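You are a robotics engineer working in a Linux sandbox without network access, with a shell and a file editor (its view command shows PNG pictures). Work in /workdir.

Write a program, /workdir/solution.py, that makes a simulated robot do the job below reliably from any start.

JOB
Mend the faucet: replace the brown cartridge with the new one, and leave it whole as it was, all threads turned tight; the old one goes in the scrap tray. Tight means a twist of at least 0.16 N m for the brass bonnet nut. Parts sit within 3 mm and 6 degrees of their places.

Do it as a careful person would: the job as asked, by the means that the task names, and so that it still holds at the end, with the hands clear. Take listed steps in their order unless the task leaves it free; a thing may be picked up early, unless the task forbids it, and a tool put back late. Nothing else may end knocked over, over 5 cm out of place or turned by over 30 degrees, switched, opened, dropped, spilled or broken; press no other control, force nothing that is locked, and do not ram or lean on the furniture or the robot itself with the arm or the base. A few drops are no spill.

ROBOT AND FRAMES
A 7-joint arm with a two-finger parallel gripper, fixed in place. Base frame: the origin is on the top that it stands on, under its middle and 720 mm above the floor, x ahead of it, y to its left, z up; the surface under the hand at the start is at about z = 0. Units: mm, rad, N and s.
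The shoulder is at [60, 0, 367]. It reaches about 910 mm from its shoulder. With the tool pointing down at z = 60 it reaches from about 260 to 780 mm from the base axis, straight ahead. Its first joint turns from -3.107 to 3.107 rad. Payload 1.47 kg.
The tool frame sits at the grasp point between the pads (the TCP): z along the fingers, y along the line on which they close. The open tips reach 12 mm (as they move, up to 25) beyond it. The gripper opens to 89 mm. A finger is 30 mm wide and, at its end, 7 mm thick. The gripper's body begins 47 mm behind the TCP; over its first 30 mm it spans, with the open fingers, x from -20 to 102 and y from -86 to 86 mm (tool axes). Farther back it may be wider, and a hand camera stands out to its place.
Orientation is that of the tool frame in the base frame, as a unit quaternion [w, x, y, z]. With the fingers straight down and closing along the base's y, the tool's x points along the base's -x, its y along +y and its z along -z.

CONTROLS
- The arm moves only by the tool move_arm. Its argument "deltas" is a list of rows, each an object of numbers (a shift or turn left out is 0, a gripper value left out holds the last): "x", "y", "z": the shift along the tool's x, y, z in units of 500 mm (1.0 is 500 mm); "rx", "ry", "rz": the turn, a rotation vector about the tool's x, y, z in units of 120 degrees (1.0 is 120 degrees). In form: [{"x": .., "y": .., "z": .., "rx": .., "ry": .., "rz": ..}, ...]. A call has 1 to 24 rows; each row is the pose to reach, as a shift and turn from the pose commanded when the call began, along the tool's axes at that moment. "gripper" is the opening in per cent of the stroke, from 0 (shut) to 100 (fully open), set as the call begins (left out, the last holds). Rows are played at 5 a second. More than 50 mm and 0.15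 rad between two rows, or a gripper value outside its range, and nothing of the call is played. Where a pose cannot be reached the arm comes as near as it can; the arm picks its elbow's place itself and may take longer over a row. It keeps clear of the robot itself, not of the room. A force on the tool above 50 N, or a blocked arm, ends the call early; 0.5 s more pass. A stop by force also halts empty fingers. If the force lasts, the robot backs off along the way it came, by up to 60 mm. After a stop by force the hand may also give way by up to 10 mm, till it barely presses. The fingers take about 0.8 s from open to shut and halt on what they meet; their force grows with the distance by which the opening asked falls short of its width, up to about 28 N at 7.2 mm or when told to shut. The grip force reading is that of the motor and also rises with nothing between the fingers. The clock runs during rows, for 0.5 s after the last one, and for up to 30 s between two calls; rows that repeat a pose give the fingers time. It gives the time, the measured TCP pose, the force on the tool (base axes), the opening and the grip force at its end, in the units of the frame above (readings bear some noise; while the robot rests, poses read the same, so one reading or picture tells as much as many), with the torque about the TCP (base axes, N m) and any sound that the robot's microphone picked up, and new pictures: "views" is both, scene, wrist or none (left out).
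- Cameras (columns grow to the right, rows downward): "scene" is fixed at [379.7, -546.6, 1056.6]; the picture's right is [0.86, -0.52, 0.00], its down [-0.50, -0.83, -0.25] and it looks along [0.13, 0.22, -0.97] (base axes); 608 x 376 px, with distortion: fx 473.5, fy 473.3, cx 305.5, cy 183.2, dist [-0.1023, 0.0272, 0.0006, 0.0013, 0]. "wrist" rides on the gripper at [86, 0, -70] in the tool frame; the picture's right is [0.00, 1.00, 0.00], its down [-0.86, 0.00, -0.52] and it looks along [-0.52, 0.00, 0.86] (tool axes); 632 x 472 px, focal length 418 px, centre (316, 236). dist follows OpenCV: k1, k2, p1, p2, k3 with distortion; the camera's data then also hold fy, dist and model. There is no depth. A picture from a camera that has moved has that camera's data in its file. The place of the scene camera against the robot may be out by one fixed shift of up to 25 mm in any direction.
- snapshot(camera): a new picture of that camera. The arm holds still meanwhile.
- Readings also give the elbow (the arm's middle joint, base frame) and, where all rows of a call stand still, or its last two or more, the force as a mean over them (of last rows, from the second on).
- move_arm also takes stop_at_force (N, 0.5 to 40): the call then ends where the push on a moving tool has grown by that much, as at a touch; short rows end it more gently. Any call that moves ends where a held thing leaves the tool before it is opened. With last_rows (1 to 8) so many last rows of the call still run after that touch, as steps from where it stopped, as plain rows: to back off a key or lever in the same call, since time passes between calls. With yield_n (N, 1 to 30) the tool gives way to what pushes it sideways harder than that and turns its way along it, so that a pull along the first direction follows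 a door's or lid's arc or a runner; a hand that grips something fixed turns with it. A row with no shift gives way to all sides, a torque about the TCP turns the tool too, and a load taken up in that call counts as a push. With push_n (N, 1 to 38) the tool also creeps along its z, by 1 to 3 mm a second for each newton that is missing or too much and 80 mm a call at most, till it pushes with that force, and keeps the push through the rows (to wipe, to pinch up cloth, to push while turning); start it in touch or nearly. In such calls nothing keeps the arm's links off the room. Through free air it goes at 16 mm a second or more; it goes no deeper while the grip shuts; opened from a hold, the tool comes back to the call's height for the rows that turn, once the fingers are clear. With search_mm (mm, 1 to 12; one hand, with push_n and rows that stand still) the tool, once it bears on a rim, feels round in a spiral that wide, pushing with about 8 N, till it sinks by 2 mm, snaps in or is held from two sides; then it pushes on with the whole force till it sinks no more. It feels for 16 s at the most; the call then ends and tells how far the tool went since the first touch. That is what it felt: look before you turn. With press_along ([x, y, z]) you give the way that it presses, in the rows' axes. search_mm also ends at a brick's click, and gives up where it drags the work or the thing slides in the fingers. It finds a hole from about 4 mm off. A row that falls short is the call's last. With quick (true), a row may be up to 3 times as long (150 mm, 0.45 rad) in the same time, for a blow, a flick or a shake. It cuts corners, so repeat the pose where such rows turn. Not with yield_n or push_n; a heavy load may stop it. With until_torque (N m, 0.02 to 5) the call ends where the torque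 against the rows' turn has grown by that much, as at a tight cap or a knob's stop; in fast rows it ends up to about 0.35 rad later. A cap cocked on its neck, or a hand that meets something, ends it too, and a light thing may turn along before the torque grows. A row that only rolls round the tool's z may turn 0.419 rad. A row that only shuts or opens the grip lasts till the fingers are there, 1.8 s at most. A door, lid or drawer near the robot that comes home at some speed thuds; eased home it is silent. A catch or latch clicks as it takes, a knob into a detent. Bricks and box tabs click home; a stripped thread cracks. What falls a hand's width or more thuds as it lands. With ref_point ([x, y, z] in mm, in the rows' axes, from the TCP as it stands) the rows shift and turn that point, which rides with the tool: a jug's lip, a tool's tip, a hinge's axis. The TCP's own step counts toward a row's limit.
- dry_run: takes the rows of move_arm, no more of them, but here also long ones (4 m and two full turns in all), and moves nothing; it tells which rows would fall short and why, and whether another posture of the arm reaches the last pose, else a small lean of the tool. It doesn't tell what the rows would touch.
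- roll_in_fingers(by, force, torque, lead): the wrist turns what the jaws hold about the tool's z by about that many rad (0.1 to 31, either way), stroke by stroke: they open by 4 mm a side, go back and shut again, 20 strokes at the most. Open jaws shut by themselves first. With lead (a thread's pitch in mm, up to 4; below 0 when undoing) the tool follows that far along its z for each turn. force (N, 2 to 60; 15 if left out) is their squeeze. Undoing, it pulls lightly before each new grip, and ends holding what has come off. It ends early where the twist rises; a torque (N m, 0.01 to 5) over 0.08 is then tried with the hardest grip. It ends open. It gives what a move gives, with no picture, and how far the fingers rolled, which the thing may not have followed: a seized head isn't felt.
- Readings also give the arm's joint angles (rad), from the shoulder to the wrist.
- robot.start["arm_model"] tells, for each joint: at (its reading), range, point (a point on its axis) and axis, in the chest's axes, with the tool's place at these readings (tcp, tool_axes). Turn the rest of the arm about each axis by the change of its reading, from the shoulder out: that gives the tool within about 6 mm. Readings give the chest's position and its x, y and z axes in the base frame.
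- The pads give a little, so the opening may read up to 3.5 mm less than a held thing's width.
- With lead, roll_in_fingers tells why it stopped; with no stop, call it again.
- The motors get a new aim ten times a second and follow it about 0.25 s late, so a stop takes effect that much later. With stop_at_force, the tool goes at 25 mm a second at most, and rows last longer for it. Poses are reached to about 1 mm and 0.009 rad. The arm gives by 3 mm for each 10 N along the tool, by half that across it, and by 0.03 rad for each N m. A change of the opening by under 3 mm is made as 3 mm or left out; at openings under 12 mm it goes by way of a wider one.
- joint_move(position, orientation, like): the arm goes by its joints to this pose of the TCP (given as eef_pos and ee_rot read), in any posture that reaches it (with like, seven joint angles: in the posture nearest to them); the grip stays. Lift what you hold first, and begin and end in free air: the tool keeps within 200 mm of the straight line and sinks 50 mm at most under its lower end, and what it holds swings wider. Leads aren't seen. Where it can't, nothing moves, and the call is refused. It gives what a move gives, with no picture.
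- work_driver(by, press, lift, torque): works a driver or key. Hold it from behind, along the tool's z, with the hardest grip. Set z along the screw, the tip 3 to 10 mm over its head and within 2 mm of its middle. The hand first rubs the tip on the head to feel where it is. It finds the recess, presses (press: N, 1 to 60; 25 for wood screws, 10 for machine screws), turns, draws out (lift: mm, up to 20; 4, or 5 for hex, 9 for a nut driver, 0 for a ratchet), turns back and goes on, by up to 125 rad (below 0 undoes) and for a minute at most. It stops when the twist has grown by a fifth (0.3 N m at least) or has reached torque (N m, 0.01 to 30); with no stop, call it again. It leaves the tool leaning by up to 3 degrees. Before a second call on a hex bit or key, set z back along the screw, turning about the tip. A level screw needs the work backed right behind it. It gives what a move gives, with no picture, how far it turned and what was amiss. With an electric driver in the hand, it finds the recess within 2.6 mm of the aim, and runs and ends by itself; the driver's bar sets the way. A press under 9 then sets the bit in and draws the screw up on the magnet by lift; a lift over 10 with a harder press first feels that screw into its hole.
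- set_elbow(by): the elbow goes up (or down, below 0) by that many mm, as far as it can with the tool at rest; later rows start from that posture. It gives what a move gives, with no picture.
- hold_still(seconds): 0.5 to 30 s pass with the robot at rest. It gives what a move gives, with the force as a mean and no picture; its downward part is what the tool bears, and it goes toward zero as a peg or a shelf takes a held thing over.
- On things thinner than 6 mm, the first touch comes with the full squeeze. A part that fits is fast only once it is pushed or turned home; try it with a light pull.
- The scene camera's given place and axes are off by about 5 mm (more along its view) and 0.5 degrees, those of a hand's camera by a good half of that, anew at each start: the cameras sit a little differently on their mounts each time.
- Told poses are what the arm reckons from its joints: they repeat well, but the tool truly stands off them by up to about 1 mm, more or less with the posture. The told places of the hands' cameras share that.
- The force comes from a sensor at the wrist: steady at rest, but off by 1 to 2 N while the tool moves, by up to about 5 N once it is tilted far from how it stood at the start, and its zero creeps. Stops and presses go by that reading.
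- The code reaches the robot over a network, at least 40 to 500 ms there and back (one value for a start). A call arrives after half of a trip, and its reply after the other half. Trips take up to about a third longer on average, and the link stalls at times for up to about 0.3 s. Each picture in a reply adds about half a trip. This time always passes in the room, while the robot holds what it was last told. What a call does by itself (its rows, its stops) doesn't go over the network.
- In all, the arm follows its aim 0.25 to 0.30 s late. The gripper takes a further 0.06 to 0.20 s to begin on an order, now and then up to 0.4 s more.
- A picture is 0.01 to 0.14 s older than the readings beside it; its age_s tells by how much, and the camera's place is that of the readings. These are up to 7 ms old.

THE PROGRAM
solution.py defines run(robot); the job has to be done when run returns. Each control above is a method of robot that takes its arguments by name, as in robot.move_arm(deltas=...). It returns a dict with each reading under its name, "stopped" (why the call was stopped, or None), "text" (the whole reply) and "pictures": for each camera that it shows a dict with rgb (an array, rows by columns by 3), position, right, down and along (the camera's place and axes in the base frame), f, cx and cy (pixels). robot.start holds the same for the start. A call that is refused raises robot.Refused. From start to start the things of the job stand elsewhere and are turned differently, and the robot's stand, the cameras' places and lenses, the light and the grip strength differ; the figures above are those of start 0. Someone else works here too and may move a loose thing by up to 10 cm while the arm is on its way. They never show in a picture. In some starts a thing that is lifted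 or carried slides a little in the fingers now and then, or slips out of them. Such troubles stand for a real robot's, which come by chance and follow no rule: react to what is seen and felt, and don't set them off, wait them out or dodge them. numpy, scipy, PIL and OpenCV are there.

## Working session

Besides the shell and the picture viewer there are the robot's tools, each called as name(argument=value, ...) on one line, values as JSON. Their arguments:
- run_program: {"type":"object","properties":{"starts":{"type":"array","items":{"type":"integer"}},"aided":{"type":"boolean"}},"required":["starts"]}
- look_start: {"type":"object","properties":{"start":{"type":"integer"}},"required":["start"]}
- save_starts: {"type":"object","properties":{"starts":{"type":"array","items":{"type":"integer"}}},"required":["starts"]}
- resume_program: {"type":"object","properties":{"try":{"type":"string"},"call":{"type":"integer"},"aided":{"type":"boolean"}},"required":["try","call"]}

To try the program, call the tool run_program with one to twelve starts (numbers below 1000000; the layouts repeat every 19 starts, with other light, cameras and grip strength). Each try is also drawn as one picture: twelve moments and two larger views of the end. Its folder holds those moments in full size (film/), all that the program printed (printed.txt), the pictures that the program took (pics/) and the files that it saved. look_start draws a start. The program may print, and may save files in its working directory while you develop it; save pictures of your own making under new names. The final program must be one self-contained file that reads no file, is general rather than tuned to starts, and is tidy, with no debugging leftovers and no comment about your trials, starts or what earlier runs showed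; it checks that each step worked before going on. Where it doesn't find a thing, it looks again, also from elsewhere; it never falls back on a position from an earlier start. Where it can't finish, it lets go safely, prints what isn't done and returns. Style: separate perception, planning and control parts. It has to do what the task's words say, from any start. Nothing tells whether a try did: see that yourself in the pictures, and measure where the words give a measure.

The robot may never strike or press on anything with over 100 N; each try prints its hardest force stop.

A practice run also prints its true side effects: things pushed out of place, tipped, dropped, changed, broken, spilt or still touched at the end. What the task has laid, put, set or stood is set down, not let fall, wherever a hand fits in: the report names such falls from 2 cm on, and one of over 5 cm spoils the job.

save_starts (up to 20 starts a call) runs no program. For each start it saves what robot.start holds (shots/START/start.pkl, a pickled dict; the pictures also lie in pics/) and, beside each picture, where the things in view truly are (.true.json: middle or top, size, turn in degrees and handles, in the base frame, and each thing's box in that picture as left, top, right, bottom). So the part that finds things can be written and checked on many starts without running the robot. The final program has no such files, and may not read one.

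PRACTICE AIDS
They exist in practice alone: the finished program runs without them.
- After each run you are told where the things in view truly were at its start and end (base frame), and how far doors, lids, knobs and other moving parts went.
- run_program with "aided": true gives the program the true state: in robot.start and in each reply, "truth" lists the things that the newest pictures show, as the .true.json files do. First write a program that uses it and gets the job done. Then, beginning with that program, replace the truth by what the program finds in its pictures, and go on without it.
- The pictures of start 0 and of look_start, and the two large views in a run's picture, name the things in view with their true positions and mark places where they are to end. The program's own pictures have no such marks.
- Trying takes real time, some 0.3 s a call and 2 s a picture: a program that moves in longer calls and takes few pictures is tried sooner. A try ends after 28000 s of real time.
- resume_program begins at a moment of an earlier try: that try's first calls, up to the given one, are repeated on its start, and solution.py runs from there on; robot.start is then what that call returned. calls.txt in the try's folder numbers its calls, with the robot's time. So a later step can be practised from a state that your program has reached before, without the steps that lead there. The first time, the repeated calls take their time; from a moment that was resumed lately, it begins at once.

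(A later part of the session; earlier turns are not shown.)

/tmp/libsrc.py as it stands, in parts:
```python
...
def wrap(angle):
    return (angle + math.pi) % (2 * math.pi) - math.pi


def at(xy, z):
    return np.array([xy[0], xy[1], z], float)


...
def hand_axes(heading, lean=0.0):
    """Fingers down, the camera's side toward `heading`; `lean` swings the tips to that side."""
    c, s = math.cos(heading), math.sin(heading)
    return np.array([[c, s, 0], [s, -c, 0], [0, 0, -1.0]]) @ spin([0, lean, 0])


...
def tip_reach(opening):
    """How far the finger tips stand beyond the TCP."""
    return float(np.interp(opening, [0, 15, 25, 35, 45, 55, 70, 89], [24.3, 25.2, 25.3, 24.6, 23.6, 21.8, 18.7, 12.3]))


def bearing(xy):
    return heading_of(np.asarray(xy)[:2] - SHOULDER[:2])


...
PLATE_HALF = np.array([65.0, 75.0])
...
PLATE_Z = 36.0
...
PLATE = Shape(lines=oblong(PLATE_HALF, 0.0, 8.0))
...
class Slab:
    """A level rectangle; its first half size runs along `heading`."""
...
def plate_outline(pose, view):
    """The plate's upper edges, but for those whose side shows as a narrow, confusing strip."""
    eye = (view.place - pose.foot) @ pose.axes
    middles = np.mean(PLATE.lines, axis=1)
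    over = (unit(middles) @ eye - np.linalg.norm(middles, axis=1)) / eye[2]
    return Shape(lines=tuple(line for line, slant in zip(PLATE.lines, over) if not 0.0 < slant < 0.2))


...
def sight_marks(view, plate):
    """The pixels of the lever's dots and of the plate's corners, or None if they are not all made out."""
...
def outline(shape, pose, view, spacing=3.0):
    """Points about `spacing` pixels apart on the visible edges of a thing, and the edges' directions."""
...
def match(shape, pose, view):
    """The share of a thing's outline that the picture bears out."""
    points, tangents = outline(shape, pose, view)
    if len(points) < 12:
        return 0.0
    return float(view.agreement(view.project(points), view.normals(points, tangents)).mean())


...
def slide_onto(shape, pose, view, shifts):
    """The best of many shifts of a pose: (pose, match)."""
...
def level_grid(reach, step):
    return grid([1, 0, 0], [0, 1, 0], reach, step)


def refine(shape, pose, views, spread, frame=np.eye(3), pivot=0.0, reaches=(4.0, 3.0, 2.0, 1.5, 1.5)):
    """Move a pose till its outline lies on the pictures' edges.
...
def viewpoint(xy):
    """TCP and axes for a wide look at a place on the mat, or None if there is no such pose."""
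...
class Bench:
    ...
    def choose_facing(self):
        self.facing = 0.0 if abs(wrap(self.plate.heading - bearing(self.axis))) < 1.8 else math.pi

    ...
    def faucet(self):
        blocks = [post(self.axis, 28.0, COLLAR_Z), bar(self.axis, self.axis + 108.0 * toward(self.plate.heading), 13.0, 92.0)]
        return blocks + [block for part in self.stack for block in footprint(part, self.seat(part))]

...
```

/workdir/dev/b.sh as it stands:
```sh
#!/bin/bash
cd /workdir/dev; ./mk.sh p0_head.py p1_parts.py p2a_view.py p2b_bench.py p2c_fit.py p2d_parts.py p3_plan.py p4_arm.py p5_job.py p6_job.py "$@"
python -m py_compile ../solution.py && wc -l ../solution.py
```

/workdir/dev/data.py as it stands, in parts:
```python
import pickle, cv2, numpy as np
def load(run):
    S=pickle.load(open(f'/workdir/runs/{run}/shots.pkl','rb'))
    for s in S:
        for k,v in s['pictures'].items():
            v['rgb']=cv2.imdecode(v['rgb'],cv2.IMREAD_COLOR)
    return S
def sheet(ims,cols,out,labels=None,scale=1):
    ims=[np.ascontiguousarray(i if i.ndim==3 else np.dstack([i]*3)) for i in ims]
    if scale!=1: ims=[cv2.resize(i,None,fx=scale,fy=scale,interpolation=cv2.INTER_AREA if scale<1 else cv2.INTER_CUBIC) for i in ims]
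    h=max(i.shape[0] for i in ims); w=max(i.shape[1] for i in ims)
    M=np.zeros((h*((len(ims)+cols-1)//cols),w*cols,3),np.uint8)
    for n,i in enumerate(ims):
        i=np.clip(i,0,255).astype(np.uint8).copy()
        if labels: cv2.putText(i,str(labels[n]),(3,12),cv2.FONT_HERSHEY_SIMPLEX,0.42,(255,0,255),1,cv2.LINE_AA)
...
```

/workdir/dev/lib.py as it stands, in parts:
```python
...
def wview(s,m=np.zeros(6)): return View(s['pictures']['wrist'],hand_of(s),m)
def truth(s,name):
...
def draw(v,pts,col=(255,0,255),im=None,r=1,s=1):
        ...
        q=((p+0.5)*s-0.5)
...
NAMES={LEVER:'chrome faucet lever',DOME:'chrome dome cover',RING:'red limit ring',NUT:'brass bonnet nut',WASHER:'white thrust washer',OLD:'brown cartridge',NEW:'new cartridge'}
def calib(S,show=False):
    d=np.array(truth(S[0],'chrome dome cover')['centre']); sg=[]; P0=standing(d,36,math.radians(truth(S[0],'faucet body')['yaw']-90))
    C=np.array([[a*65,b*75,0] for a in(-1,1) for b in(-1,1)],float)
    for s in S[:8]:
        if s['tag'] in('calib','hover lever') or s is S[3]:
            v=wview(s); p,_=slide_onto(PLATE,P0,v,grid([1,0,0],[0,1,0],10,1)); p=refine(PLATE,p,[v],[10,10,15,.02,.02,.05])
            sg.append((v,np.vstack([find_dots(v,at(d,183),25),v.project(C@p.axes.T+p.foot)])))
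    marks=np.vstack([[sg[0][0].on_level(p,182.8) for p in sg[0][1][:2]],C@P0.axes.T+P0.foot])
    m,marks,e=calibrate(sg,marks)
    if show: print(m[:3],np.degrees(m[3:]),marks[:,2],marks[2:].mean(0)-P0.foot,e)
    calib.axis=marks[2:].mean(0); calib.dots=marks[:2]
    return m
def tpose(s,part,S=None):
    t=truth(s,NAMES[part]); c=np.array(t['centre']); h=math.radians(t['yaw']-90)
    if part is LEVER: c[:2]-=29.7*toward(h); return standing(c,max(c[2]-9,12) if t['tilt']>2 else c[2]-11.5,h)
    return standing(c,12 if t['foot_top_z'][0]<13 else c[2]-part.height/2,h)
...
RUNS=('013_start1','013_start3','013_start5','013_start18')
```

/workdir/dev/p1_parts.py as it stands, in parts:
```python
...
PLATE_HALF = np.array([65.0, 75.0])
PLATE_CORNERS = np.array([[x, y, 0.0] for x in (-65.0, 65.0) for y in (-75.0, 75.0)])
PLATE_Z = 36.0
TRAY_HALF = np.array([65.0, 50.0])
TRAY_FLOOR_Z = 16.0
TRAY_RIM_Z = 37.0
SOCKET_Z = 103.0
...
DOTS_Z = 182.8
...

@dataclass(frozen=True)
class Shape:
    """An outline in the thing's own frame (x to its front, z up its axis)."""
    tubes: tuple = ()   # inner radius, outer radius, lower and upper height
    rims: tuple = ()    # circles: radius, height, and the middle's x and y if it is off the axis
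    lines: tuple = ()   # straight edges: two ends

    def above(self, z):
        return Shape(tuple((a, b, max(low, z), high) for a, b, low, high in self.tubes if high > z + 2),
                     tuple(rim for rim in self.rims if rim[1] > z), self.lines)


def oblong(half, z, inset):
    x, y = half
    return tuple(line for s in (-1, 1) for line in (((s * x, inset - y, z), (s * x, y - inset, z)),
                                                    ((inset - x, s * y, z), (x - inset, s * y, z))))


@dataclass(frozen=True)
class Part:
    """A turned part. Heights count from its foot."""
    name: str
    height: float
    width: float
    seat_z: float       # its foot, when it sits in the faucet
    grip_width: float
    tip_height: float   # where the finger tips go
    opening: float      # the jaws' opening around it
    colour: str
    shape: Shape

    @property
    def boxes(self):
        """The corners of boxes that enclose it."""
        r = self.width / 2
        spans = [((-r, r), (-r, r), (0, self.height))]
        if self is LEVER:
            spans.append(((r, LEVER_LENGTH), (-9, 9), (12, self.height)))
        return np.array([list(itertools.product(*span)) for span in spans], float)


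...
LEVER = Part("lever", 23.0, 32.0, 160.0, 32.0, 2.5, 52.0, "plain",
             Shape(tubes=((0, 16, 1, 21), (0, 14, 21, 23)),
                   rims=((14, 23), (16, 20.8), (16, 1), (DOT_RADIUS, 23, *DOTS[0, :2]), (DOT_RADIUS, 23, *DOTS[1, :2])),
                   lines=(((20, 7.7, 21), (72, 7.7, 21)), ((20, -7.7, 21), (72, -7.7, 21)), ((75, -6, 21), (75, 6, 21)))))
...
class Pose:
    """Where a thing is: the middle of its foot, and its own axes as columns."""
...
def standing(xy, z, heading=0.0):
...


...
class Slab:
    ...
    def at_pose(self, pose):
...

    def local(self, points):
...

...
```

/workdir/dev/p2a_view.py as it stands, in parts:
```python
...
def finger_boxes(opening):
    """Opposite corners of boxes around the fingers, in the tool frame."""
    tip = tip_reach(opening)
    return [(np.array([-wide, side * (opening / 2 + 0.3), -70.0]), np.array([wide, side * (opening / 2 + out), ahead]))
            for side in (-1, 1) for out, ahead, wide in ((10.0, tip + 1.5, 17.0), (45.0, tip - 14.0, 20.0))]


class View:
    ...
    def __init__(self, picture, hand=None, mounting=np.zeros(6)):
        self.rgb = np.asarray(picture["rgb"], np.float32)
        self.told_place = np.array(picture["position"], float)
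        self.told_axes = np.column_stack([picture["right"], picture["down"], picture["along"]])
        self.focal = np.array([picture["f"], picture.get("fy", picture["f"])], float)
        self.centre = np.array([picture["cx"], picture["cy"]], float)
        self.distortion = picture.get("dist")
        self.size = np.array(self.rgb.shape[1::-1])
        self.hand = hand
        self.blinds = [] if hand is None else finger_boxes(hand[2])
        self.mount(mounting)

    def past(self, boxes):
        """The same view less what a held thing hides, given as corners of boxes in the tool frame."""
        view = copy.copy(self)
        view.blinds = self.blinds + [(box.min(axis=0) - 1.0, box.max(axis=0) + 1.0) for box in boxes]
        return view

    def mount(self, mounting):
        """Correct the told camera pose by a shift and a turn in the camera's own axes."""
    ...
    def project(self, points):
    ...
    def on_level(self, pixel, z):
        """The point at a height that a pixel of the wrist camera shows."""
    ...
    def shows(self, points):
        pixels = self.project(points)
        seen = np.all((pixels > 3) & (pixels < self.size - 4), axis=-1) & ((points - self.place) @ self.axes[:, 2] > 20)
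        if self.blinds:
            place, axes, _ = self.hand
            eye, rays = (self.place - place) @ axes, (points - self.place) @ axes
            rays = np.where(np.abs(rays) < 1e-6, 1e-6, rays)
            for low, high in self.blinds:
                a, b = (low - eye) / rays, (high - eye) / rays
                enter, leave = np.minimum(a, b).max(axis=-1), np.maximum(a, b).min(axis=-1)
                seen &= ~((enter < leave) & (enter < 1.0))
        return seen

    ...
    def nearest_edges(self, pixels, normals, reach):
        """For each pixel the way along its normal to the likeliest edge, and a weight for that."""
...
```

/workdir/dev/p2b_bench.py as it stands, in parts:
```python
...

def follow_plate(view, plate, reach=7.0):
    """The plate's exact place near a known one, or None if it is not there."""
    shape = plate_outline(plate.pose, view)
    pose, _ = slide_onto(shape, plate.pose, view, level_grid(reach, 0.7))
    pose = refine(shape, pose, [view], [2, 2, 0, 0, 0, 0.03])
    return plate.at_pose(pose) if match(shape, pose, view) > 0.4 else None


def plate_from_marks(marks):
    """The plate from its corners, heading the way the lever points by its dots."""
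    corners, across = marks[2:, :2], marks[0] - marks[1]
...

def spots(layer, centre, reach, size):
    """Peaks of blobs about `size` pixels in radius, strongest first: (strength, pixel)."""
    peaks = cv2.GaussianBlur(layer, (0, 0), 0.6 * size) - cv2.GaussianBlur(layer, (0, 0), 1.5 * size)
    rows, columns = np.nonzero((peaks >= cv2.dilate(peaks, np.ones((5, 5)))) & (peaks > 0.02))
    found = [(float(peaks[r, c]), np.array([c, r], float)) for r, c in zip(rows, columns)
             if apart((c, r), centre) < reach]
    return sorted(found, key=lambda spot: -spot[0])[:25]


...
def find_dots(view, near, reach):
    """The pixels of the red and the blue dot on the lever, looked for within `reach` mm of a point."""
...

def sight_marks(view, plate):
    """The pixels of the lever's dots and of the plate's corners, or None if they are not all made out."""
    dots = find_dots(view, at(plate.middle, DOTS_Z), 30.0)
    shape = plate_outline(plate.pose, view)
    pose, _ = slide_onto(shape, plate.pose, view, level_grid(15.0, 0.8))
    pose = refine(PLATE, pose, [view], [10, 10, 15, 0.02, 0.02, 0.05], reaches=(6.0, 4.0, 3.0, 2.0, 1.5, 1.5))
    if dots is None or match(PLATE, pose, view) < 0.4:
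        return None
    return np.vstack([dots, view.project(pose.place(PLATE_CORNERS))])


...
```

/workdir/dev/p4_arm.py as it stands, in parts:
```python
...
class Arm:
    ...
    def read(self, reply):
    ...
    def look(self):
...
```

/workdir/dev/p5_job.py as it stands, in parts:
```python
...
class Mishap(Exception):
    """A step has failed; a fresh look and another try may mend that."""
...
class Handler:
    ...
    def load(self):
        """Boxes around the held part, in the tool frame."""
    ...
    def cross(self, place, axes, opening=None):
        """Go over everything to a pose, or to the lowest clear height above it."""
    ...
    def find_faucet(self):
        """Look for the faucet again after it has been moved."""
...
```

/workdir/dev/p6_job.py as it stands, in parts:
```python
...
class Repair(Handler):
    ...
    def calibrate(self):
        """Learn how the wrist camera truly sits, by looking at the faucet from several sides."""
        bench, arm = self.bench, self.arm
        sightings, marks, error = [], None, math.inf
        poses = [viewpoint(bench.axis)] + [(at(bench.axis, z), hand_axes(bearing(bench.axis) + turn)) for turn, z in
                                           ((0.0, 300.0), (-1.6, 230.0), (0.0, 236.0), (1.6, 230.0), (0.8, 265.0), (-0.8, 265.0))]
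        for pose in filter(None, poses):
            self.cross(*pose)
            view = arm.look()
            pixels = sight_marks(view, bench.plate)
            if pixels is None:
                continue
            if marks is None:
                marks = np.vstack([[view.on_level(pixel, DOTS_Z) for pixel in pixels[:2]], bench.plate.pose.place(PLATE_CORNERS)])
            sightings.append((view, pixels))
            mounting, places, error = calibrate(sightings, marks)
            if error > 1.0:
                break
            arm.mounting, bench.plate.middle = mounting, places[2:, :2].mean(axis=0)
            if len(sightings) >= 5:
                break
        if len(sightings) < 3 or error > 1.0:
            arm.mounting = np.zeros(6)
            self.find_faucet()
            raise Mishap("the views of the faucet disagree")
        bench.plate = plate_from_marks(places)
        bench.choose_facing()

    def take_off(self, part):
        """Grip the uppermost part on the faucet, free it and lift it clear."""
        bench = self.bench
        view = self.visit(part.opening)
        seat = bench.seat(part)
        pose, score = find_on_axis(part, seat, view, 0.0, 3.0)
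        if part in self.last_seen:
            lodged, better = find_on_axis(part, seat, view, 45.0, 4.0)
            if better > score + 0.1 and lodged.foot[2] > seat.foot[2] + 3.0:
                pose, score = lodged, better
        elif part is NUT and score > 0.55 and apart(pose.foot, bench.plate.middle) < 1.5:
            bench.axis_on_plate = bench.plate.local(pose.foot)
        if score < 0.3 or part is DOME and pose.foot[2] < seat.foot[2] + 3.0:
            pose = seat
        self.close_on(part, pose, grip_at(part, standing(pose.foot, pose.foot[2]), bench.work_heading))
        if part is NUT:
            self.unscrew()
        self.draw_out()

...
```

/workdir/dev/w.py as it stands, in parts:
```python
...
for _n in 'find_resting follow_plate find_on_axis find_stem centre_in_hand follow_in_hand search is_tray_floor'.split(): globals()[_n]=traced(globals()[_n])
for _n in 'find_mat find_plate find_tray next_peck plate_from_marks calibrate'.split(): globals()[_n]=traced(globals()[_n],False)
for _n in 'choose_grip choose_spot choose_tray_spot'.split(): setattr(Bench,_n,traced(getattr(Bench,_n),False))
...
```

View /tmp/a.png

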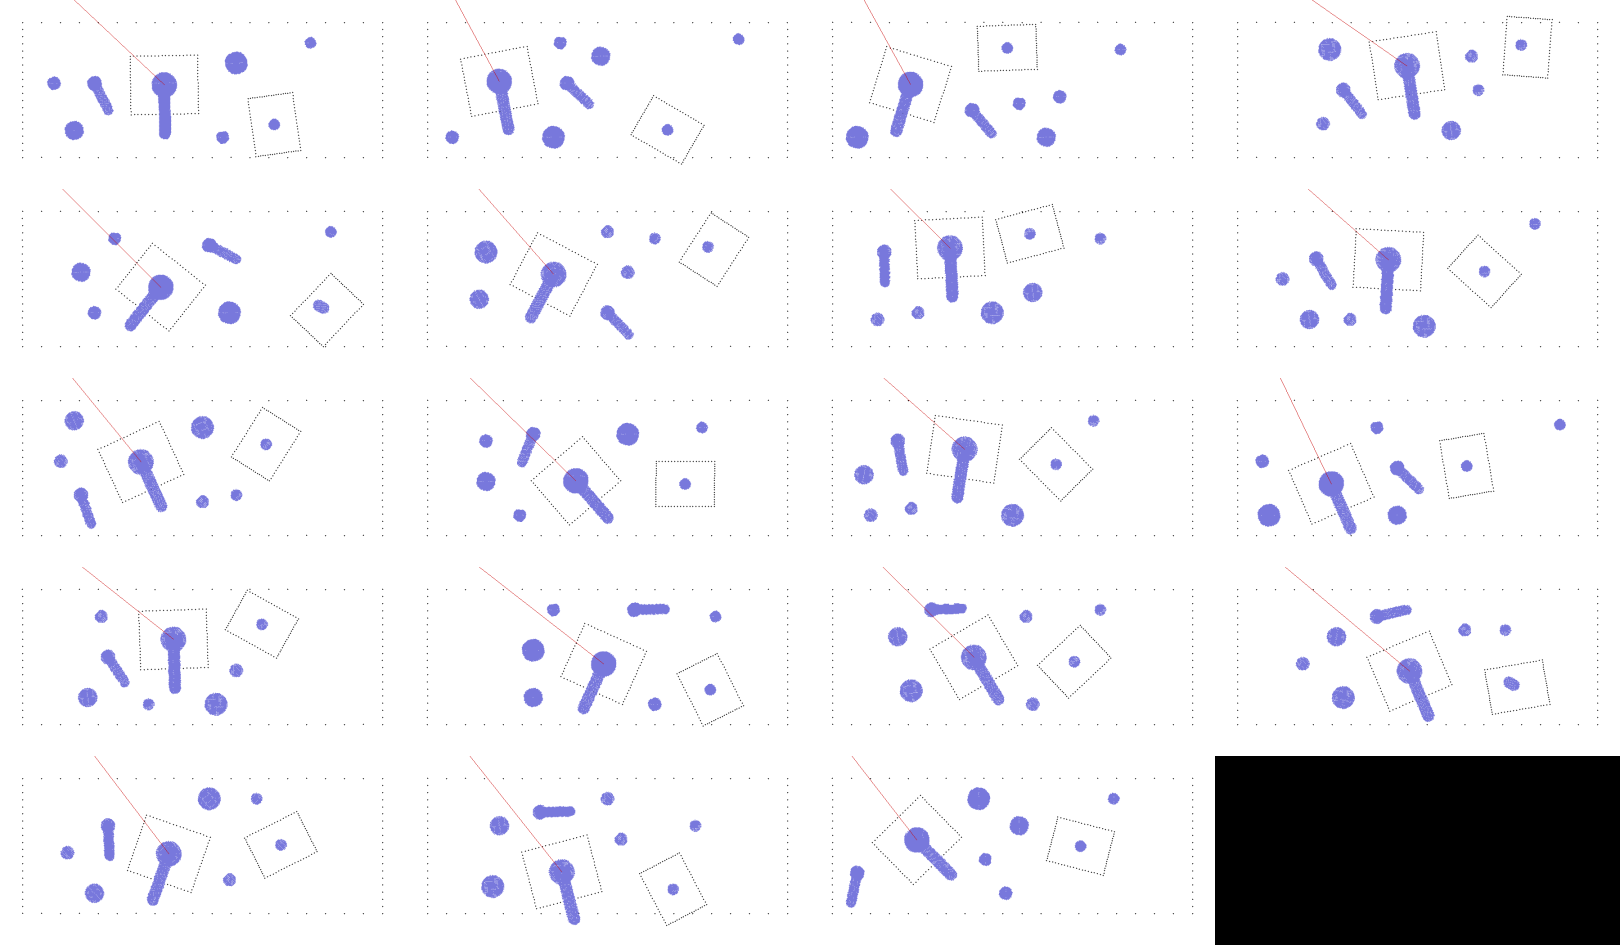

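```bash
cd /workdir/dev && ./b.sh w.py
```

```text
1790 ../solution.py
```

run_program(starts=[0], aided=true)

```text
start 0: the program ran to its end; ended at 112 s after 74 calls; force stops 0; side effects: none; picture: runs/014_start0/film.png
truly, at the start (base frame, mm): faucet body middle [355.0, -315.0, 62.0], turned 0.0 degrees; new cartridge middle [752.0, -188.0, 52.0], turned 130.0 degrees; chrome faucet lever middle [355.0, -318.0, 169.0], turned 0.0 degrees; chrome dome cover middle [355.0, -288.0, 127.0], turned 0.0 degrees; scrap tray top [598.0, -380.0, 16.0], turned -83.0 degrees
truly, at the end (base frame, mm): faucet body middle [355.0, -315.0, 62.0], turned 0.0 degrees; new cartridge middle [752.0, -188.0, 52.0], turned 130.0 degrees; chrome faucet lever middle [355.0, -318.0, 169.0], turned 0.0 degrees; chrome dome cover middle [355.0, -288.0, 127.0], turned 0.0 degrees; scrap tray top [598.0, -380.0, 16.0], turned -83.0 degrees; faucet parts board middle [442.0, -305.0, 6.0], turned -1.0 degrees; leaflet middle [457.0, -31.0, 133.0], turned 2.0 degrees; scrap tray middle [598.0, -380.0, 25.0], turned -83.0 degrees
calibrate: the views of the faucet disagree
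calibrate: the views of the faucet disagree
calibrate: the views of the faucet disagree
calibrate: the views of the faucet disagree
calibrate: the views of the faucet disagree
calibrate: the views of the faucet disagree
Stopped (no try worked). Not done: measure the faucet's place; take the lever off; take the dome off; take the limit ring off; take the bonnet nut off; take the washer off; put the old cartridge in the tray; fit the new cartridge; fit the washer; fit the bonnet nut; fit the limit ring; fit the dome; fit the lever; see that the old cartridge is still in the tray.
```

```bash
cd /workdir/runs/014_start0; cut -c1-330 log.txt | head -70
```

```text
     truth body [355.0, -315.0, 62.0] y0.0 t0 | new [752.0, -188.0, 52.0] y130.0 t0 | lever [355.0, -318.0, 169.0] y0.0 t5 | cover [355.0, -288.0, 127.0] y0.0 t0
1 /survey snapshot shot 1
     truth body [355.0, -315.0, 62.0] y0.0 t0 | new [752.0, -188.0, 52.0] y130.0 t0 | lever [355.0, -318.0, 169.0] y0.0 t5 | cover [355.0, -288.0, 127.0] y0.0 t0
     > find_mat = Slab([ 439.76 -300.55] h-90.93) [0.4s]
2 /survey.overviews.cross.go move22  t5.6 p[666.3, -288.8, 337.7] F[-0.2, -0.2, 0.6] w88.8 q7 0.293 
3 /survey.overviews.cross.go move1  t6.4 p[665.7, -288.3, 337.8] F[-0.5, -0.4, 0.1] w88.8 q7 0.293 
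4 /survey.overviews snapshot shot 2
     truth body [355.0, -315.0, 62.0] y0.0 t0 | new [752.0, -188.0, 52.0] y130.0 t0 | lever [355.0, -318.0, 169.0] y0.0 t5 | cover [355.0, -288.0, 127.0] y0.0 t0
5 /survey.overviews.cross.go move9  t8.9 p[410.4, -278.1, 337.3] F[-0.2, -0.3, 0.0] w88.8 q7 -0.351 
6 /survey.overviews snapshot shot 3
     truth body [355.0, -315.0, 62.0] y0.0 t0 | new [752.0, -188.0, 52.0] y130.0 t0 | lever [355.0, -318.0, 169.0] y0.0 t5 | cover [355.0, -288.0, 127.0] y0.0 t0
7 /survey.overviews.cross.go move14  t12.6 p[201.4, -265.4, 337.7] F[0.1, 0.4, 0.3] w88.8 q7 0.934 
8 /survey.overviews snapshot shot 4
     truth body [355.0, -315.0, 62.0] y0.0 t0 | new [752.0, -188.0, 52.0] y130.0 t0 | lever [355.0, -318.0, 169.0] y0.0 t5 | cover [355.0, -288.0, 127.0] y0.0 t0
     > find_mat = Slab([ 442.82 -303.36] h-90.35) [1.1s]
     > find_plate = Slab([ 355.14 -285.41] h92.00) [0.3s]
     > find_tray = Slab([ 598.43 -377.51] h96.00) [0.3s]
     > search(new cartridge) = Pose([ 750.62 -185.82   12.  ] h0.0 up[ 0.   0.  57.3]) [0.7s]
9 /calibrate.cross.go move12  t18.2 p[327.8, -260.0, 337.3] F[-0.5, -0.3, 0.1] w88.8 q7 -0.431 
10 /calibrate snapshot shot 5
     truth body [355.0, -315.0, 62.0] y0.0 t0 | new [752.0, -188.0, 52.0] y130.0 t0 | lever [355.0, -318.0, 169.0] y0.0 t5 | cover [355.0, -288.0, 127.0] y0.0 t0
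     > calibrate = ([ 0. -0.  0. -0. -0. -0.], [[ 350.5  -290.48  182.8 ] [ 358.42 -290.36  182.8 ] [ 429.49 -348.59   36.  ] [ 281.17 -350.51   36.  ] [ 427.97 -219.96   36.  ] [ 279.4  -221.84   36.  ]], 0.00) [0.0s]
11 /calibrate.cross.go move5  t20.2 p[355.9, -285.9, 300.0] F[-0.2, -0.1, 0.0] w88.8 q7 -0.124 
12 /calibrate snapshot shot 6
     truth body [355.0, -315.0, 62.0] y0.0 t0 | new [752.0, -188.0, 52.0] y130.0 t0 | lever [355.0, -318.0, 169.0] y0.0 t5 | cover [355.0, -288.0, 127.0] y0.0 t0
     > calibrate = ([ 0.04 -2.26 -2.8  -0.   -0.    0.  ], [[ 352.01 -291.91  183.02] [ 360.03 -291.79  182.97] [ 431.74 -350.6    35.97] [ 282.31 -352.19   35.99] [ 430.37 -220.72   36.  ] [ 280.67 -222.56   36.  ]], 0.14) [0.0s]
13 /calibrate.cross.go move13  t23.8 p[355.0, -285.9, 230.0] F[-0.1, -0.1, -0.1] w88.8 q7 1.531 
14 /calibrate snapshot shot 7
     truth body [355.0, -315.0, 62.0] y0.0 t0 | new [752.0, -188.0, 52.0] y130.0 t0 | lever [355.0, -318.0, 169.0] y0.0 t5 | cover [355.0, -288.0, 127.0] y0.0 t0
     > calibrate = ([ 3.93 -6.42  6.5  -0.03 -0.   -0.  ], [[ 348.05 -292.14  183.05] [ 355.71 -291.92  182.92] [ 421.81 -345.16   35.52] [ 276.37 -346.79   36.02] [ 421.09 -218.1    36.2 ] [ 274.34 -220.61   36.02]], 0.68) [0.0s]
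15 /calibrate.cross.go move15  t27.8 p[355.3, -285.3, 236.0] F[-0.3, 0.0, 0.0] w88.8 q7 -0.07 
16 /calibrate snapshot shot 8
     truth body [355.0, -315.0, 62.0] y0.0 t0 | new [752.0, -188.0, 52.0] y130.0 t0 | lever [355.0, -318.0, 169.0] y0.0 t5 | cover [355.0, -288.0, 127.0] y0.0 t0
17 /calibrate.cross.go move13  t31.4 p[355.0, -285.3, 229.9] F[0.0, 0.1, 0.0] w88.8 q7 -1.641 
18 /calibrate snapshot shot 9
     truth body [355.0, -315.0, 62.0] y0.0 t0 | new [752.0, -188.0, 52.0] y130.0 t0 | lever [355.0, -318.0, 169.0] y0.0 t5 | cover [355.0, -288.0, 127.0] y0.0 t0
     > calibrate = ([ 1.54 -2.62  0.84 -0.01 -0.   -0.01], [[ 350.69 -292.44  182.8 ] [ 358.53 -292.18  182.85] [ 429.11 -348.45   35.69] [ 278.91 -353.16   35.45] [ 426.4  -220.28   35.81] [ 275.44 -224.69   35.63]], 1.86) [0.0s]
19 /calibrate.find_faucet.overviews.cross.go move18  t36.0 p[321.2, -256.5, 337.9] F[-0.3, -0.2, 0.2] w88.8 q7 -0.661 
20 /calibrate.find_faucet.overviews snapshot shot 10
     truth body [355.0, -315.0, 62.0] y0.0 t0 | new [752.0, -188.0, 52.0] y130.0 t0 | lever [355.0, -318.0, 169.0] y0.0 t5 | cover [355.0, -288.0, 127.0] y0.0 t0
     > find_plate = Slab([ 355.82 -288.36] h90.00) [0.2s]
!!! MISHAP ('the views of the faucet disagree',)
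21 /calibrate.cross.go move2  t37.4 p[328.5, -259.6, 337.2] F[-0.5, -0.2, 0.2] w88.8 q7 -0.668 
22 /calibrate snapshot shot 11
     truth body [355.0, -315.0, 62.0] y0.0 t0 | new [752.0, -188.0, 52.0] y130.0 t0 | lever [355.0, -318.0, 169.0] y0.0 t5 | cover [355.0, -288.0, 127.0] y0.0 t0
     > calibrate = ([-0. -0. -0.  0.  0. -0.], [[ 350.29 -290.74  182.8 ] [ 358.23 -290.69  182.8 ] [ 429.46 -349.29   36.  ] [ 280.82 -351.05   36.  ] [ 427.93 -220.52   36.  ] [ 279.34 -222.23   36.  ]], 0.00) [0.0s]
23 /calibrate.cross.go move5  t39.2 p[354.7, -286.6, 300.0] F[-0.3, 0.0, -0.1] w88.8 q7 -0.332 
24 /calibrate snapshot shot 12
     truth body [355.0, -315.0, 62.0] y0.0 t0 | new [752.0, -188.0, 52.0] y130.0 t0 | lever [355.0, -318.0, 169.0] y0.0 t5 | cover [355.0, -288.0, 127.0] y0.0 t0
     > calibrate = ([ 0.01 -2.37 -4.47 -0.   -0.01  0.  ], [[ 352.78 -291.07  183.08] [ 360.92 -290.96  183.09] [ 433.22 -350.07   35.98] [ 283.17 -351.06   35.98] [ 432.35 -219.47   35.99] [ 281.97 -220.87   35.98]], 0.29) [0.0s]
25 /calibrate.cross.go move13  t42.7 p[354.6, -286.4, 230.0] F[-0.2, -0.1, 0.0] w88.8 q7 0.995 
26 /calibrate snapshot shot 13
     truth body [355.0, -315.0, 62.0] y0.0 t0 | new [752.0, -188.0, 52.0] y130.0 t0 | lever [355.0, -318.0, 169.0] y0.0 t5 | cover [355.0, -288.0, 127.0] y0.0 t0
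     > calibrate = ([ 4.53 -6.17  4.55 -0.03 -0.01  0.  ], [[ 347.79 -292.02  183.24] [ 355.57 -291.85  183.03] [ 422.07 -345.94   35.48] [ 275.84 -346.95   36.  ] [ 422.08 -218.23   36.25] [ 274.48 -220.     36.02]], 0.70) [0.0s]
27 /calibrate.cross.go move15  t46.8 p[355.1, -286.0, 235.9] F[-0.2, 0.0, -0.1] w88.8 q7 -0.298 
28 /calibrate snapshot shot 14
     truth body [355.0, -315.0, 62.0] y0.0 t0 | new [752.0, -188.0, 52.0] y130.0 t0 | lever [355.0, -318.0, 169.0] y0.0 t5 | cover [355.0, -288.0, 127.0] y0.0 t0
     > calibrate = ([ 2.32 -4.25  2.62 -0.02 -0.    0.  ], [[ 349.49 -292.45  182.69] [ 357.29 -292.32  182.57] [ 425.07 -348.22   35.25] [ 274.75 -349.19   36.13] [ 423.95 -219.89   35.63] [ 274.49 -220.75   35.62]], 1.63) [0.0s]
29 /calibrate.find_faucet.overviews.cross.go move9  t49.7 p[321.5, -256.5, 337.3] F[-0.4, -0.1, 0.2] w88.8 q7 -0.675 
30 /calibrate.find_faucet.overviews snapshot shot 15
     truth body [355.0, -315.0, 62.0] y0.0 t0 | new [752.0, -188.0, 52.0] y130.0 t0 | lever [355.0, -318.0, 169.0] y0.0 t5 | cover [355.0, -288.0, 127.0] y0.0 t0
     > find_plate = Slab([ 355.82 -288.36] h90.00) [0.2s]
!!! MISHAP ('the views of the faucet disagree',)
31 /calibrate.cross.go move2  t51.0 p[328.4, -259.1, 337.7] F[-0.4, -0.3, 0.3] w88.8 q7 -0.668 
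32 /calibrate snapshot shot 16
     truth body [355.0, -315.0, 62.0] y0.0 t0 | new [752.0, -188.0, 52.0] y130.0 t0 | lever [355.0, -318.0, 169.0] y0.0 t5 | cover [355.0, -288.0, 127.0] y0.0 t0
     > calibrate = ([-0. -0.  0. -0.  0. -0.], [[ 350.29 -290.8   182.8 ] [ 358.2  -290.7   182.8 ] [ 429.38 -349.23   36.  ] [ 280.88 -351.03   36.  ] [ 427.83 -220.44   36.  ] [ 279.22 -222.34   36.  ]], 0.00) [0.0s]
33 /calibrate.cross.go move5  t52.9 p[355.6, -285.7, 300.6] F[-0.2, 0.0, 0.1] w88.8 q7 -0.354 
34 /calibrate snapshot shot 17
     truth body [355.0, -315.0, 62.0] y0.0 t0 | new [752.0, -188.0, 52.0] y130.0 t0 | lever [355.0, -318.0, 169.0] y0.0 t5 | cover [355.0, -288.0, 127.0] y0.0 t0
```

```bash
cd /workdir/dev && cat > t21.py <<'EOF'
from lib import *
S=load('014_start0'); ims=[]
plate=Slab(np.array([355.5,-288.]),math.radians(90),PLATE_HALF,PLATE_Z)
for s in S[5:10]:
    v=wview(s); 
    px=sight_marks(v,plate)
    shape = plate_outline(plate.pose, v)
    pose, _ = slide_onto(shape, plate.pose, v, level_grid(15.0, 0.8))
    pose = refine(PLATE, pose, [v], [10, 10, 15, 0.02, 0.02, 0.05], reaches=(6.0, 4.0, 3.0, 2.0, 1.5, 1.5))
    im=draw(v,outline(PLATE,pose,v,8)[0])
    print(pose.foot,pose.up,match(PLATE,pose,v),None if px is None else px[:2].ravel())
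    if px is not None:
        for p in px: cv2.circle(im,tuple(p.astype(int)),5,(0,255,0),1)
    ims.append(im)
sheet(ims,3,'/tmp/a.png')
EOF
python t21.py
```

```text
[ 354.52 -285.27   31.78] [ 0.   -0.01  1.  ] 0.9244703468035518 [324.92 236.98 315.89 227.98]
[ 353.8  -284.19   34.17] [-0.01 -0.    1.  ] 0.7042564734206992 [329.97 190.57 318.43 179.82]
[ 347.69 -286.72   32.8 ] [-0.01 -0.03  1.  ] 0.5041072972753816 [304.73 260.59 289.42 274.28]
[ 371.36 -283.94   32.37] [-0.   -0.04  1.  ] 0.496183838823226 [335.28 264.06 319.8  250.81]
[ 351.08 -288.29   34.29] [-0. -0.  1.] 0.7119456439463071 [317.39 297.58 333.64 285.67]
```

View /tmp/a.png

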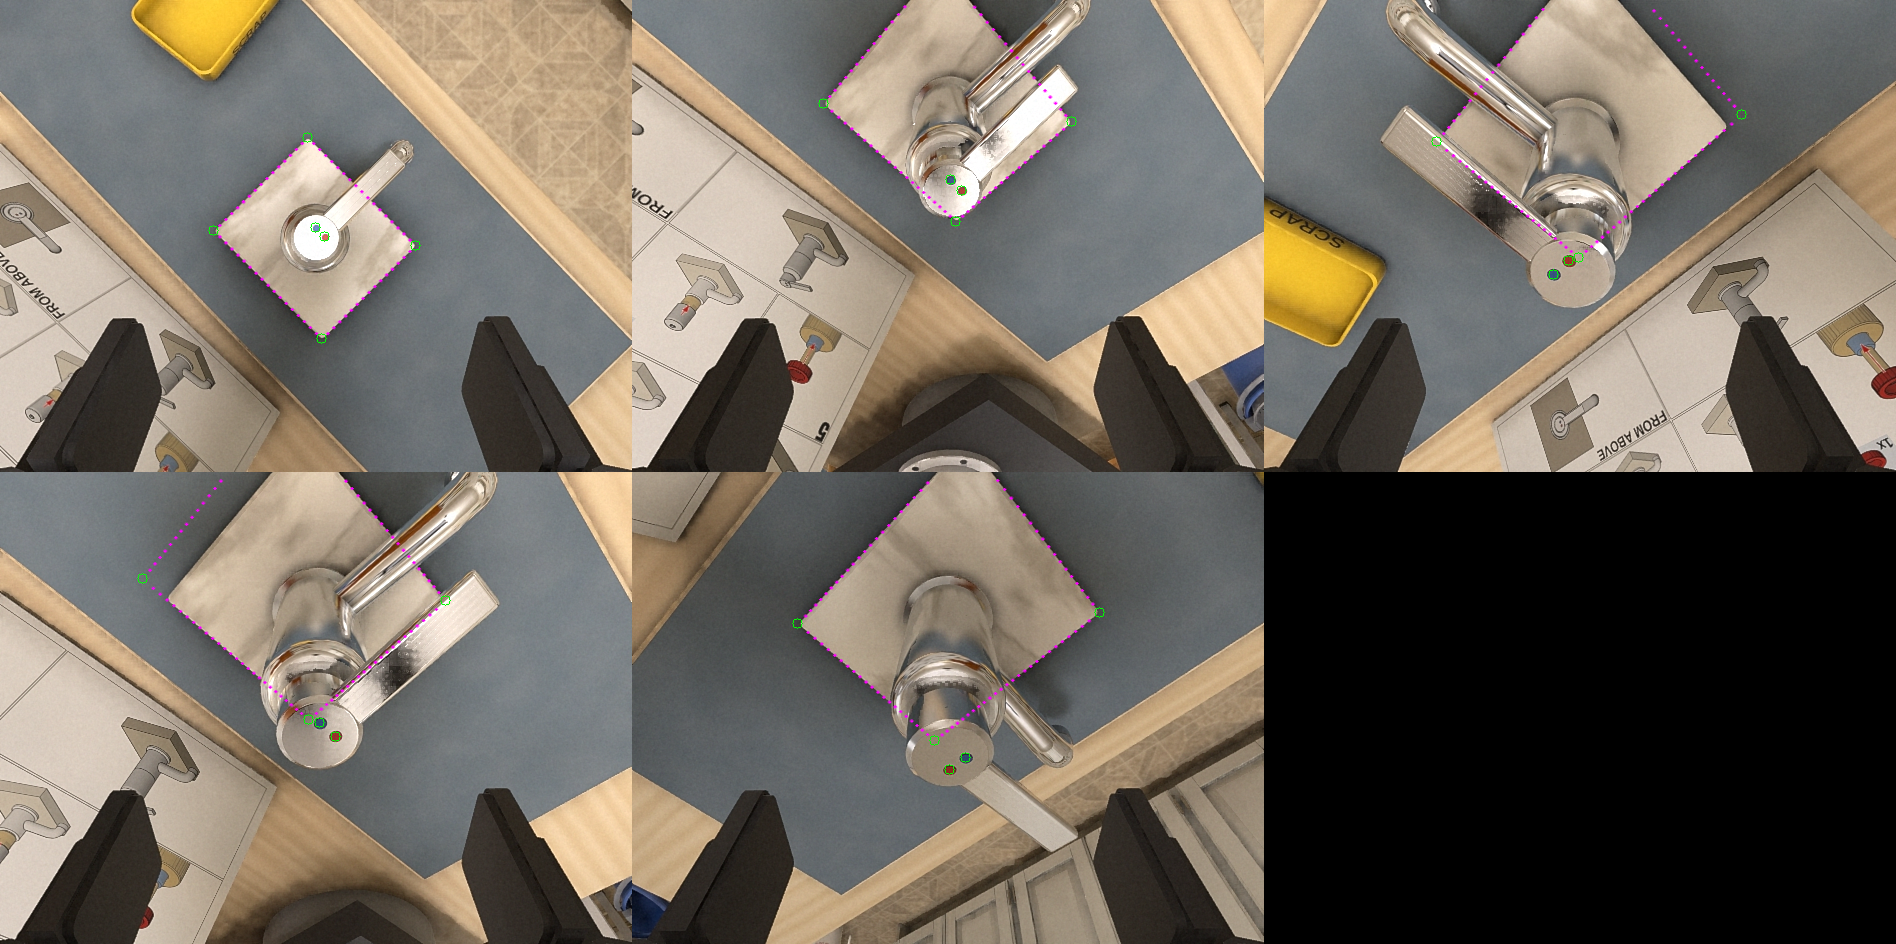

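```bash
cd /workdir/dev && python - <<'EOF'
import re
def sub(f,a,b,c=1):
    s=open(f).read(); assert s.count(a)>=1,(f,a); open(f,'w').write(s.replace(a,b,c))
sub('p2a_view.py','''    """Opposite corners of boxes around the fingers, in the tool frame."""
    tip = tip_reach(opening)
    return [(np.array([-wide, side * (opening / 2 + 0.3), -70.0]), np.array([wide, side * (opening / 2 + out), ahead]))
            for side in (-1, 1) for out, ahead, wide in ((10.0, tip + 1.5, 17.0), (45.0, tip - 14.0, 20.0))]
''','''    """Opposite corners of boxes around the fingers, in the tool frame."""
    tip = tip_reach(opening)
    return np.array([[[-wide, side * (opening / 2 + 0.3), -70.0], [wide, side * (opening / 2 + out), ahead]]
                     for side in (-1, 1) for out, ahead, wide in ((10.0, tip + 1.5, 17.0), (45.0, tip - 14.0, 20.0))])
''')
sub('p2a_view.py','''        self.blinds = [] if hand is None else finger_boxes(hand[2])
        self.mount(mounting)

    def past(self, boxes):
        """The same view less what a held thing hides, given as corners of boxes in the tool frame."""
        view = copy.copy(self)
        view.blinds = self.blinds + [(box.min(axis=0) - 1.0, box.max(axis=0) + 1.0) for box in boxes]
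        return view
''','''        self.blinds = [(Pose(*hand[:2]), box) for box in finger_boxes(hand[2])] if hand else []
        self.mount(mounting)

    def past(self, boxes, frame=None):
        """The same view less what some boxes hide. Their corners count in `frame`, or else in the tool frame."""
        view = copy.copy(self)
        view.blinds = self.blinds + [(frame or Pose(*self.hand[:2]), box) for box in boxes]
        return view
''')
sub('p2a_view.py','''        if self.blinds:
            place, axes, _ = self.hand
            eye, rays = (self.place - place) @ axes, (points - self.place) @ axes
            rays = np.where(np.abs(rays) < 1e-6, 1e-6, rays)
            for low, high in self.blinds:
                a, b = (low - eye) / rays, (high - eye) / rays
                enter, leave = np.minimum(a, b).max(axis=-1), np.maximum(a, b).min(axis=-1)
                seen &= ~((enter < leave) & (enter < 1.0))
''','''        for frame, box in self.blinds:
            eye, rays = (self.place - frame.foot) @ frame.axes, (points - self.place) @ frame.axes
            rays = np.where(np.abs(rays) < 1e-6, 1e-6, rays)
            a, b = (box.min(axis=0) - eye) / rays, (box.max(axis=0) - eye) / rays
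            enter, leave = np.minimum(a, b).max(axis=-1), np.maximum(a, b).min(axis=-1)
            seen &= ~((enter < leave) & (enter < 1.0))
''')
sub('p1_parts.py','''PLATE_CORNERS = np.array([[x, y, 0.0] for x in (-65.0, 65.0) for y in (-75.0, 75.0)])
PLATE_Z = 36.0
''','''PLATE_Z = 36.0
FAUCET_BOXES = np.array([[[-27, -27, 0], [27, 27, 120]], [[-18, -18, 120], [18, 18, 148]],     # body, stem and spout,
                         [[0, -13, 20], [110, 13, 58]]], float)                                # in the plate's frame
''')
s=open('p2b_bench.py').read()
a=s.index('def follow_plate'); b=s.index('def spots')
s=s[:a]+'''def follow_plate(view, plate, reach=7.0):
    """The plate's exact place near a known one, or None if it is not there."""
    view = view.past(FAUCET_BOXES, plate.pose)
    shape = plate_outline(plate.pose, view)
    pose, _ = slide_onto(shape, plate.pose, view, level_grid(reach, 0.7))
    pose = refine(shape, pose, [view], [2, 2, 0, 0, 0, 0.03])
    return plate.at_pose(pose) if match(shape, pose, view) > 0.4 else None


'''+s[b:]
a=s.index('def sight_marks')
s=s[:a]+'''@dataclass
class Sighting:
    """The marks that one view shows of the whole faucet."""
    view: View
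    dots: np.ndarray        # pixels of the lever's dots
    points: np.ndarray      # points on the plate's edges, in its own frame,
    pixels: np.ndarray      # where those edges are seen,
    normals: np.ndarray     # and the edges' normals, as long as they are sure


def sight_marks(view, plate):
    """A sighting of the faucet, or None if its marks are not all made out."""
    dots = find_dots(view, at(plate.middle, DOTS_Z), 30.0)
    if dots is None:
        return None
    red, blue = (view.on_level(pixel, DOTS_Z) for pixel in dots)
    heading = plate.heading + math.pi * (plate.local(red)[1] < plate.local(blue)[1])
    pose = standing(plate.middle, PLATE_Z, heading)
    clear = view.past(FAUCET_BOXES, pose).past(LEVER.boxes * [1.1, 1.6, 1.0], standing(plate.middle, LEVER.seat_z, heading))
    shape = plate_outline(pose, clear)
    pose, _ = slide_onto(shape, pose, clear, level_grid(12.0, 0.8))
    pose = refine(shape, pose, [clear], [10, 10, 10, 0.02, 0.02, 0.05], reaches=(6.0, 4.0, 3.0, 2.0, 1.5, 1.5))
    if match(shape, pose, clear) < 0.5:
        return None
    points, tangents = outline(shape, pose, clear, 10.0)
    pixels, normals = view.project(points), view.normals(points, tangents)
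    offsets, weights = view.nearest_edges(pixels, normals, 1.5)
    return Sighting(view, dots, (points - pose.foot) @ pose.axes, pixels + offsets[:, None] * normals, normals * weights[:, None])


def calibrate(sightings, plate):
    """The wrist camera's true mounting, from sightings of the faucet, whose measures are known.

    Gives the mounting, the plate, heading along the spout, and the worst view's error in pixels.
    """
    dots = np.array([sightings[0].view.on_level(pixel, DOTS_Z) for pixel in sightings[0].dots])
    heading = plate.heading + math.pi * (plate.local(dots[0])[1] < plate.local(dots[1])[1])
    guess = np.concatenate([np.zeros(6), dots.ravel(), plate.middle, [PLATE_Z, heading, 1.0]])
    spread = np.array([3, 3, 5, 0.004, 0.004, 0.004, 20, 20, 0.7, 20, 20, 0.7, 20, 20, 0.5, 0.1, 0.004])

    def errors(x, sighting):
        sighting.view.mount(x[:6])
        edges = sighting.view.project(standing(x[12:14], x[14], x[15]).place(x[16] * sighting.points))
        return ((sighting.view.project(x[6:12].reshape(2, 3)) - sighting.dots).ravel(),
                ((edges - sighting.pixels) * sighting.normals).sum(axis=1))

    def misfit(x):
        pairs = [errors(x, sighting) for sighting in sightings]
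        return np.concatenate([(x - guess) / spread] + [np.append(dot / 0.4, edge / 1.2) for dot, edge in pairs])

    x = least_squares(misfit, guess, x_scale=spread, loss="soft_l1", f_scale=1.5).x
    error = max(np.abs(part).mean() for sighting in sightings for part in errors(x, sighting))
    return x[:6], Slab(x[12:14], wrap(x[15]), PLATE_HALF, PLATE_Z), float(error)
'''
open('p2b_bench.py','w').write(s)
s=open('p6_job.py').read()
a=s.index('        sightings, marks, error'); b=s.index('    def take_off')
s=s[:a]+'''        sightings, error = [], math.inf
        poses = [viewpoint(bench.axis)] + [(at(bench.axis, z), hand_axes(bearing(bench.axis) + turn)) for turn, z in
                                           ((0.0, 300.0), (-1.6, 240.0), (0.0, 236.0), (1.6, 240.0), (0.8, 265.0), (-0.8, 265.0))]
        for pose in filter(None, poses):
            self.cross(*pose)
            sighting = sight_marks(arm.look(), bench.plate)
            if sighting:
                sightings.append(sighting)
                arm.mounting, bench.plate, error = calibrate(sightings, bench.plate)
                if error > 1.0 or len(sightings) >= 5:
                    break
        if len(sightings) < 3 or error > 1.0:
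            arm.mounting = np.zeros(6)
            self.find_faucet()
            raise Mishap("the views of the faucet disagree")
        bench.choose_facing()

'''+s[b:]
open('p6_job.py','w').write(s)
sub('w.py',' plate_from_marks','')
s=open('lib.py').read()
a=s.index('def calib('); b=s.index('def tpose')
s=s[:a]+'''def calib(S,show=False,shots=None):
    d=np.array(truth(S[0],'chrome dome cover')['centre']); sg=[]; plate=Slab(d[:2]+2,math.radians(truth(S[0],'faucet body')['yaw']+91),PLATE_HALF,PLATE_Z); m=np.zeros(6)
    for s in shots or [s for s in S[:10] if s['tag'] in('calib','hover lever','/calibrate') or s is S[3] and s['tag']=='survey']:
        g=sight_marks(wview(s,m),plate)
        if g: sg.append(g); m,plate,e=calibrate(sg,plate)
        if show: print(f"{e:.2f}" if g else 'none',end=' ')
    if show: print(m[:3],np.degrees(m[3:]),plate.middle-d[:2],f"{math.degrees(plate.heading):.2f}")
    calib.axis=at(plate.middle,36); calib.plate=plate
    return m
'''+s[b:]
open('lib.py','w').write(s)
EOF
cat > t22.py <<'EOF'
from lib import *
S=load('014_start0'); cur=[]
for s in S[5:]:
    if s['tag']=='/calibrate': cur.append(s)
    elif cur: calib(S,True,cur); cur=[]
for run in RUNS+('012_start3',):
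    S=load(run); m=calib(S,True); P=calib.plate; out=[]
    for s in S:
        if s['tag'].startswith(('hover','bring')) and 'wrist' in s['pictures']:
            p=follow_plate(wview(s,m),P); out.append('None' if p is None else f"{P.local(p.middle)[0]:.1f},{P.local(p.middle)[1]:.1f},{math.degrees(p.heading-P.heading):.1f}")
    print('   ',' '.join(out))
EOF
python t22.py
```

```text
0.07 0.12 0.12 0.14 0.22 [ 1.62 -2.23 -2.89] [-0.1  -0.    0.15] [-0.41  0.6 ] 90.57
0.09 0.18 0.24 0.33 [ 1.96 -2.2  -3.61] [-0.16 -0.1   0.37] [-0.68  0.68] 90.31
0.11 0.13 0.14 0.21 0.31 [ 2.14 -2.39 -3.35] [-0.18 -0.15  0.34] [-0.59  0.67] 90.33
0.06 0.13 0.18 0.39 [ 1.38 -2.32 -3.19] [-0.09  0.06  0.21] [-0.58  0.35] 90.46
0.07 0.11 0.13 0.38 [ 1.48 -2.33 -3.55] [-0.07  0.03  0.25] [-0.7   0.12] 90.43
0.08 0.11 0.14 0.29 [ 1.56 -2.1  -3.42] [-0.08  0.    0.24] [-0.68  0.45] 90.44
0.10 0.11 0.13 0.14 0.53 [ 3.42 -0.76 -0.65] [ 0.04 -0.01  0.15] [-0.6  -0.85] 101.82
    0.3,-0.0,-0.0 0.1,-0.1,0.0 0.2,0.4,0.0 -0.2,0.3,0.0 0.2,0.0,0.1 0.1,0.1,0.1 None 0.3,-0.2,0.1 None 0.1,-0.0,0.1 -0.0,0.1,0.5 -0.3,-0.2,0.0 None 0.2,-0.2,0.1 0.4,-5.3,0.0 0.1,-0.1,0.2 0.5,0.0,0.1 0.2,-0.1,0.2
0.10 0.11 0.16 0.19 0.47 [1.33 0.7  3.22] [ 0.07 -0.01 -0.13] [-0.1  -0.22] 53.79
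    0.3,-0.1,-0.0 0.2,0.0,-0.0 0.2,-0.2,0.0 0.4,0.1,0.0 0.6,0.0,0.0 0.3,0.1,0.0 None 2.8,1.2,0.3 2.2,1.1,0.3 None 1.4,0.7,0.3 1.8,-0.3,0.1 1.8,0.8,0.3 4.0,0.2,1.6 3.5,-0.2,1.3 2.5,4.5,1.2 3.3,-0.3,1.3 2.6,4.6,1.3 3.3,-0.2,1.3
0.08 0.10 0.13 0.20 0.57 [-0.21 -0.27 -1.24] [ 0.26  0.12 -0.31] [ 0.49 -1.12] 19.09
    0.1,-0.1,0.1 -0.1,0.0,0.1 0.2,0.1,0.1 -0.1,0.2,0.1 -0.1,0.1,0.1 0.1,0.3,0.1 None None 0.2,0.5,0.1 0.2,5.3,-0.1 0.0,0.1,0.1 -0.5,0.1,-0.1 -0.4,0.4,-0.1 -1.0,-0.1,0.6 0.1,0.1,0.2 None 0.3,0.4,0.2 0.0,0.3,-0.5 0.2,0.1,0.1
0.09 0.12 0.12 0.30 0.70 [ 1.36 -3.38  9.37] [-0.03  0.18 -0.15] [0.5  0.52] -134.06
    0.3,-0.0,0.0 0.2,0.2,0.0 0.5,-0.2,-0.1 0.3,0.1,0.1 0.6,-0.1,0.0 0.2,-0.1,0.0 None None 0.2,-0.5,0.0 None -0.1,-0.3,-0.0 None 0.0,-0.1,0.0 0.2,-6.3,-0.2 0.1,-0.3,-0.1 0.6,-0.0,-0.3 0.5,0.1,-0.1 2.0,-0.2,-0.0 0.4,-0.0,-0.1
0.09 0.21 0.19 0.46 0.55 0.76 0.65 [1.4  0.72 3.67] [ 0.08  0.01 -0.15] [-0.21 -0.13] 53.73
    0.3,0.0,0.1 0.7,0.0,0.1 0.5,-0.1,0.1 0.4,0.0,0.1 None 1.7,0.7,0.8
```

```bash
cd /workdir/dev && cat > t23.py <<'EOF'
from lib import *
ims=[];labs=[]
for run in ('013_start1','013_start18'):
    S=load(run); m=calib(S); P=calib.plate
    for s in S:
        if s['tag'].startswith(('bring','hover washer')) and 'wrist' in s['pictures']:
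            v=wview(s,m); p=follow_plate(v,P); c=v.past(FAUCET_BOXES,P.pose); sh=plate_outline(P.pose,c)
            ims.append(draw(v,outline(sh,P.pose,c,8)[0],r=2)); labs.append(s['tag']+f" m{match(sh,P.pose,c):.2f} "+('None' if p is None else str(P.local(p.middle))))
sheet(ims,4,'/tmp/a.png',labs,scale=.7)
EOF
python t23.py
```

```text
(no output)
```

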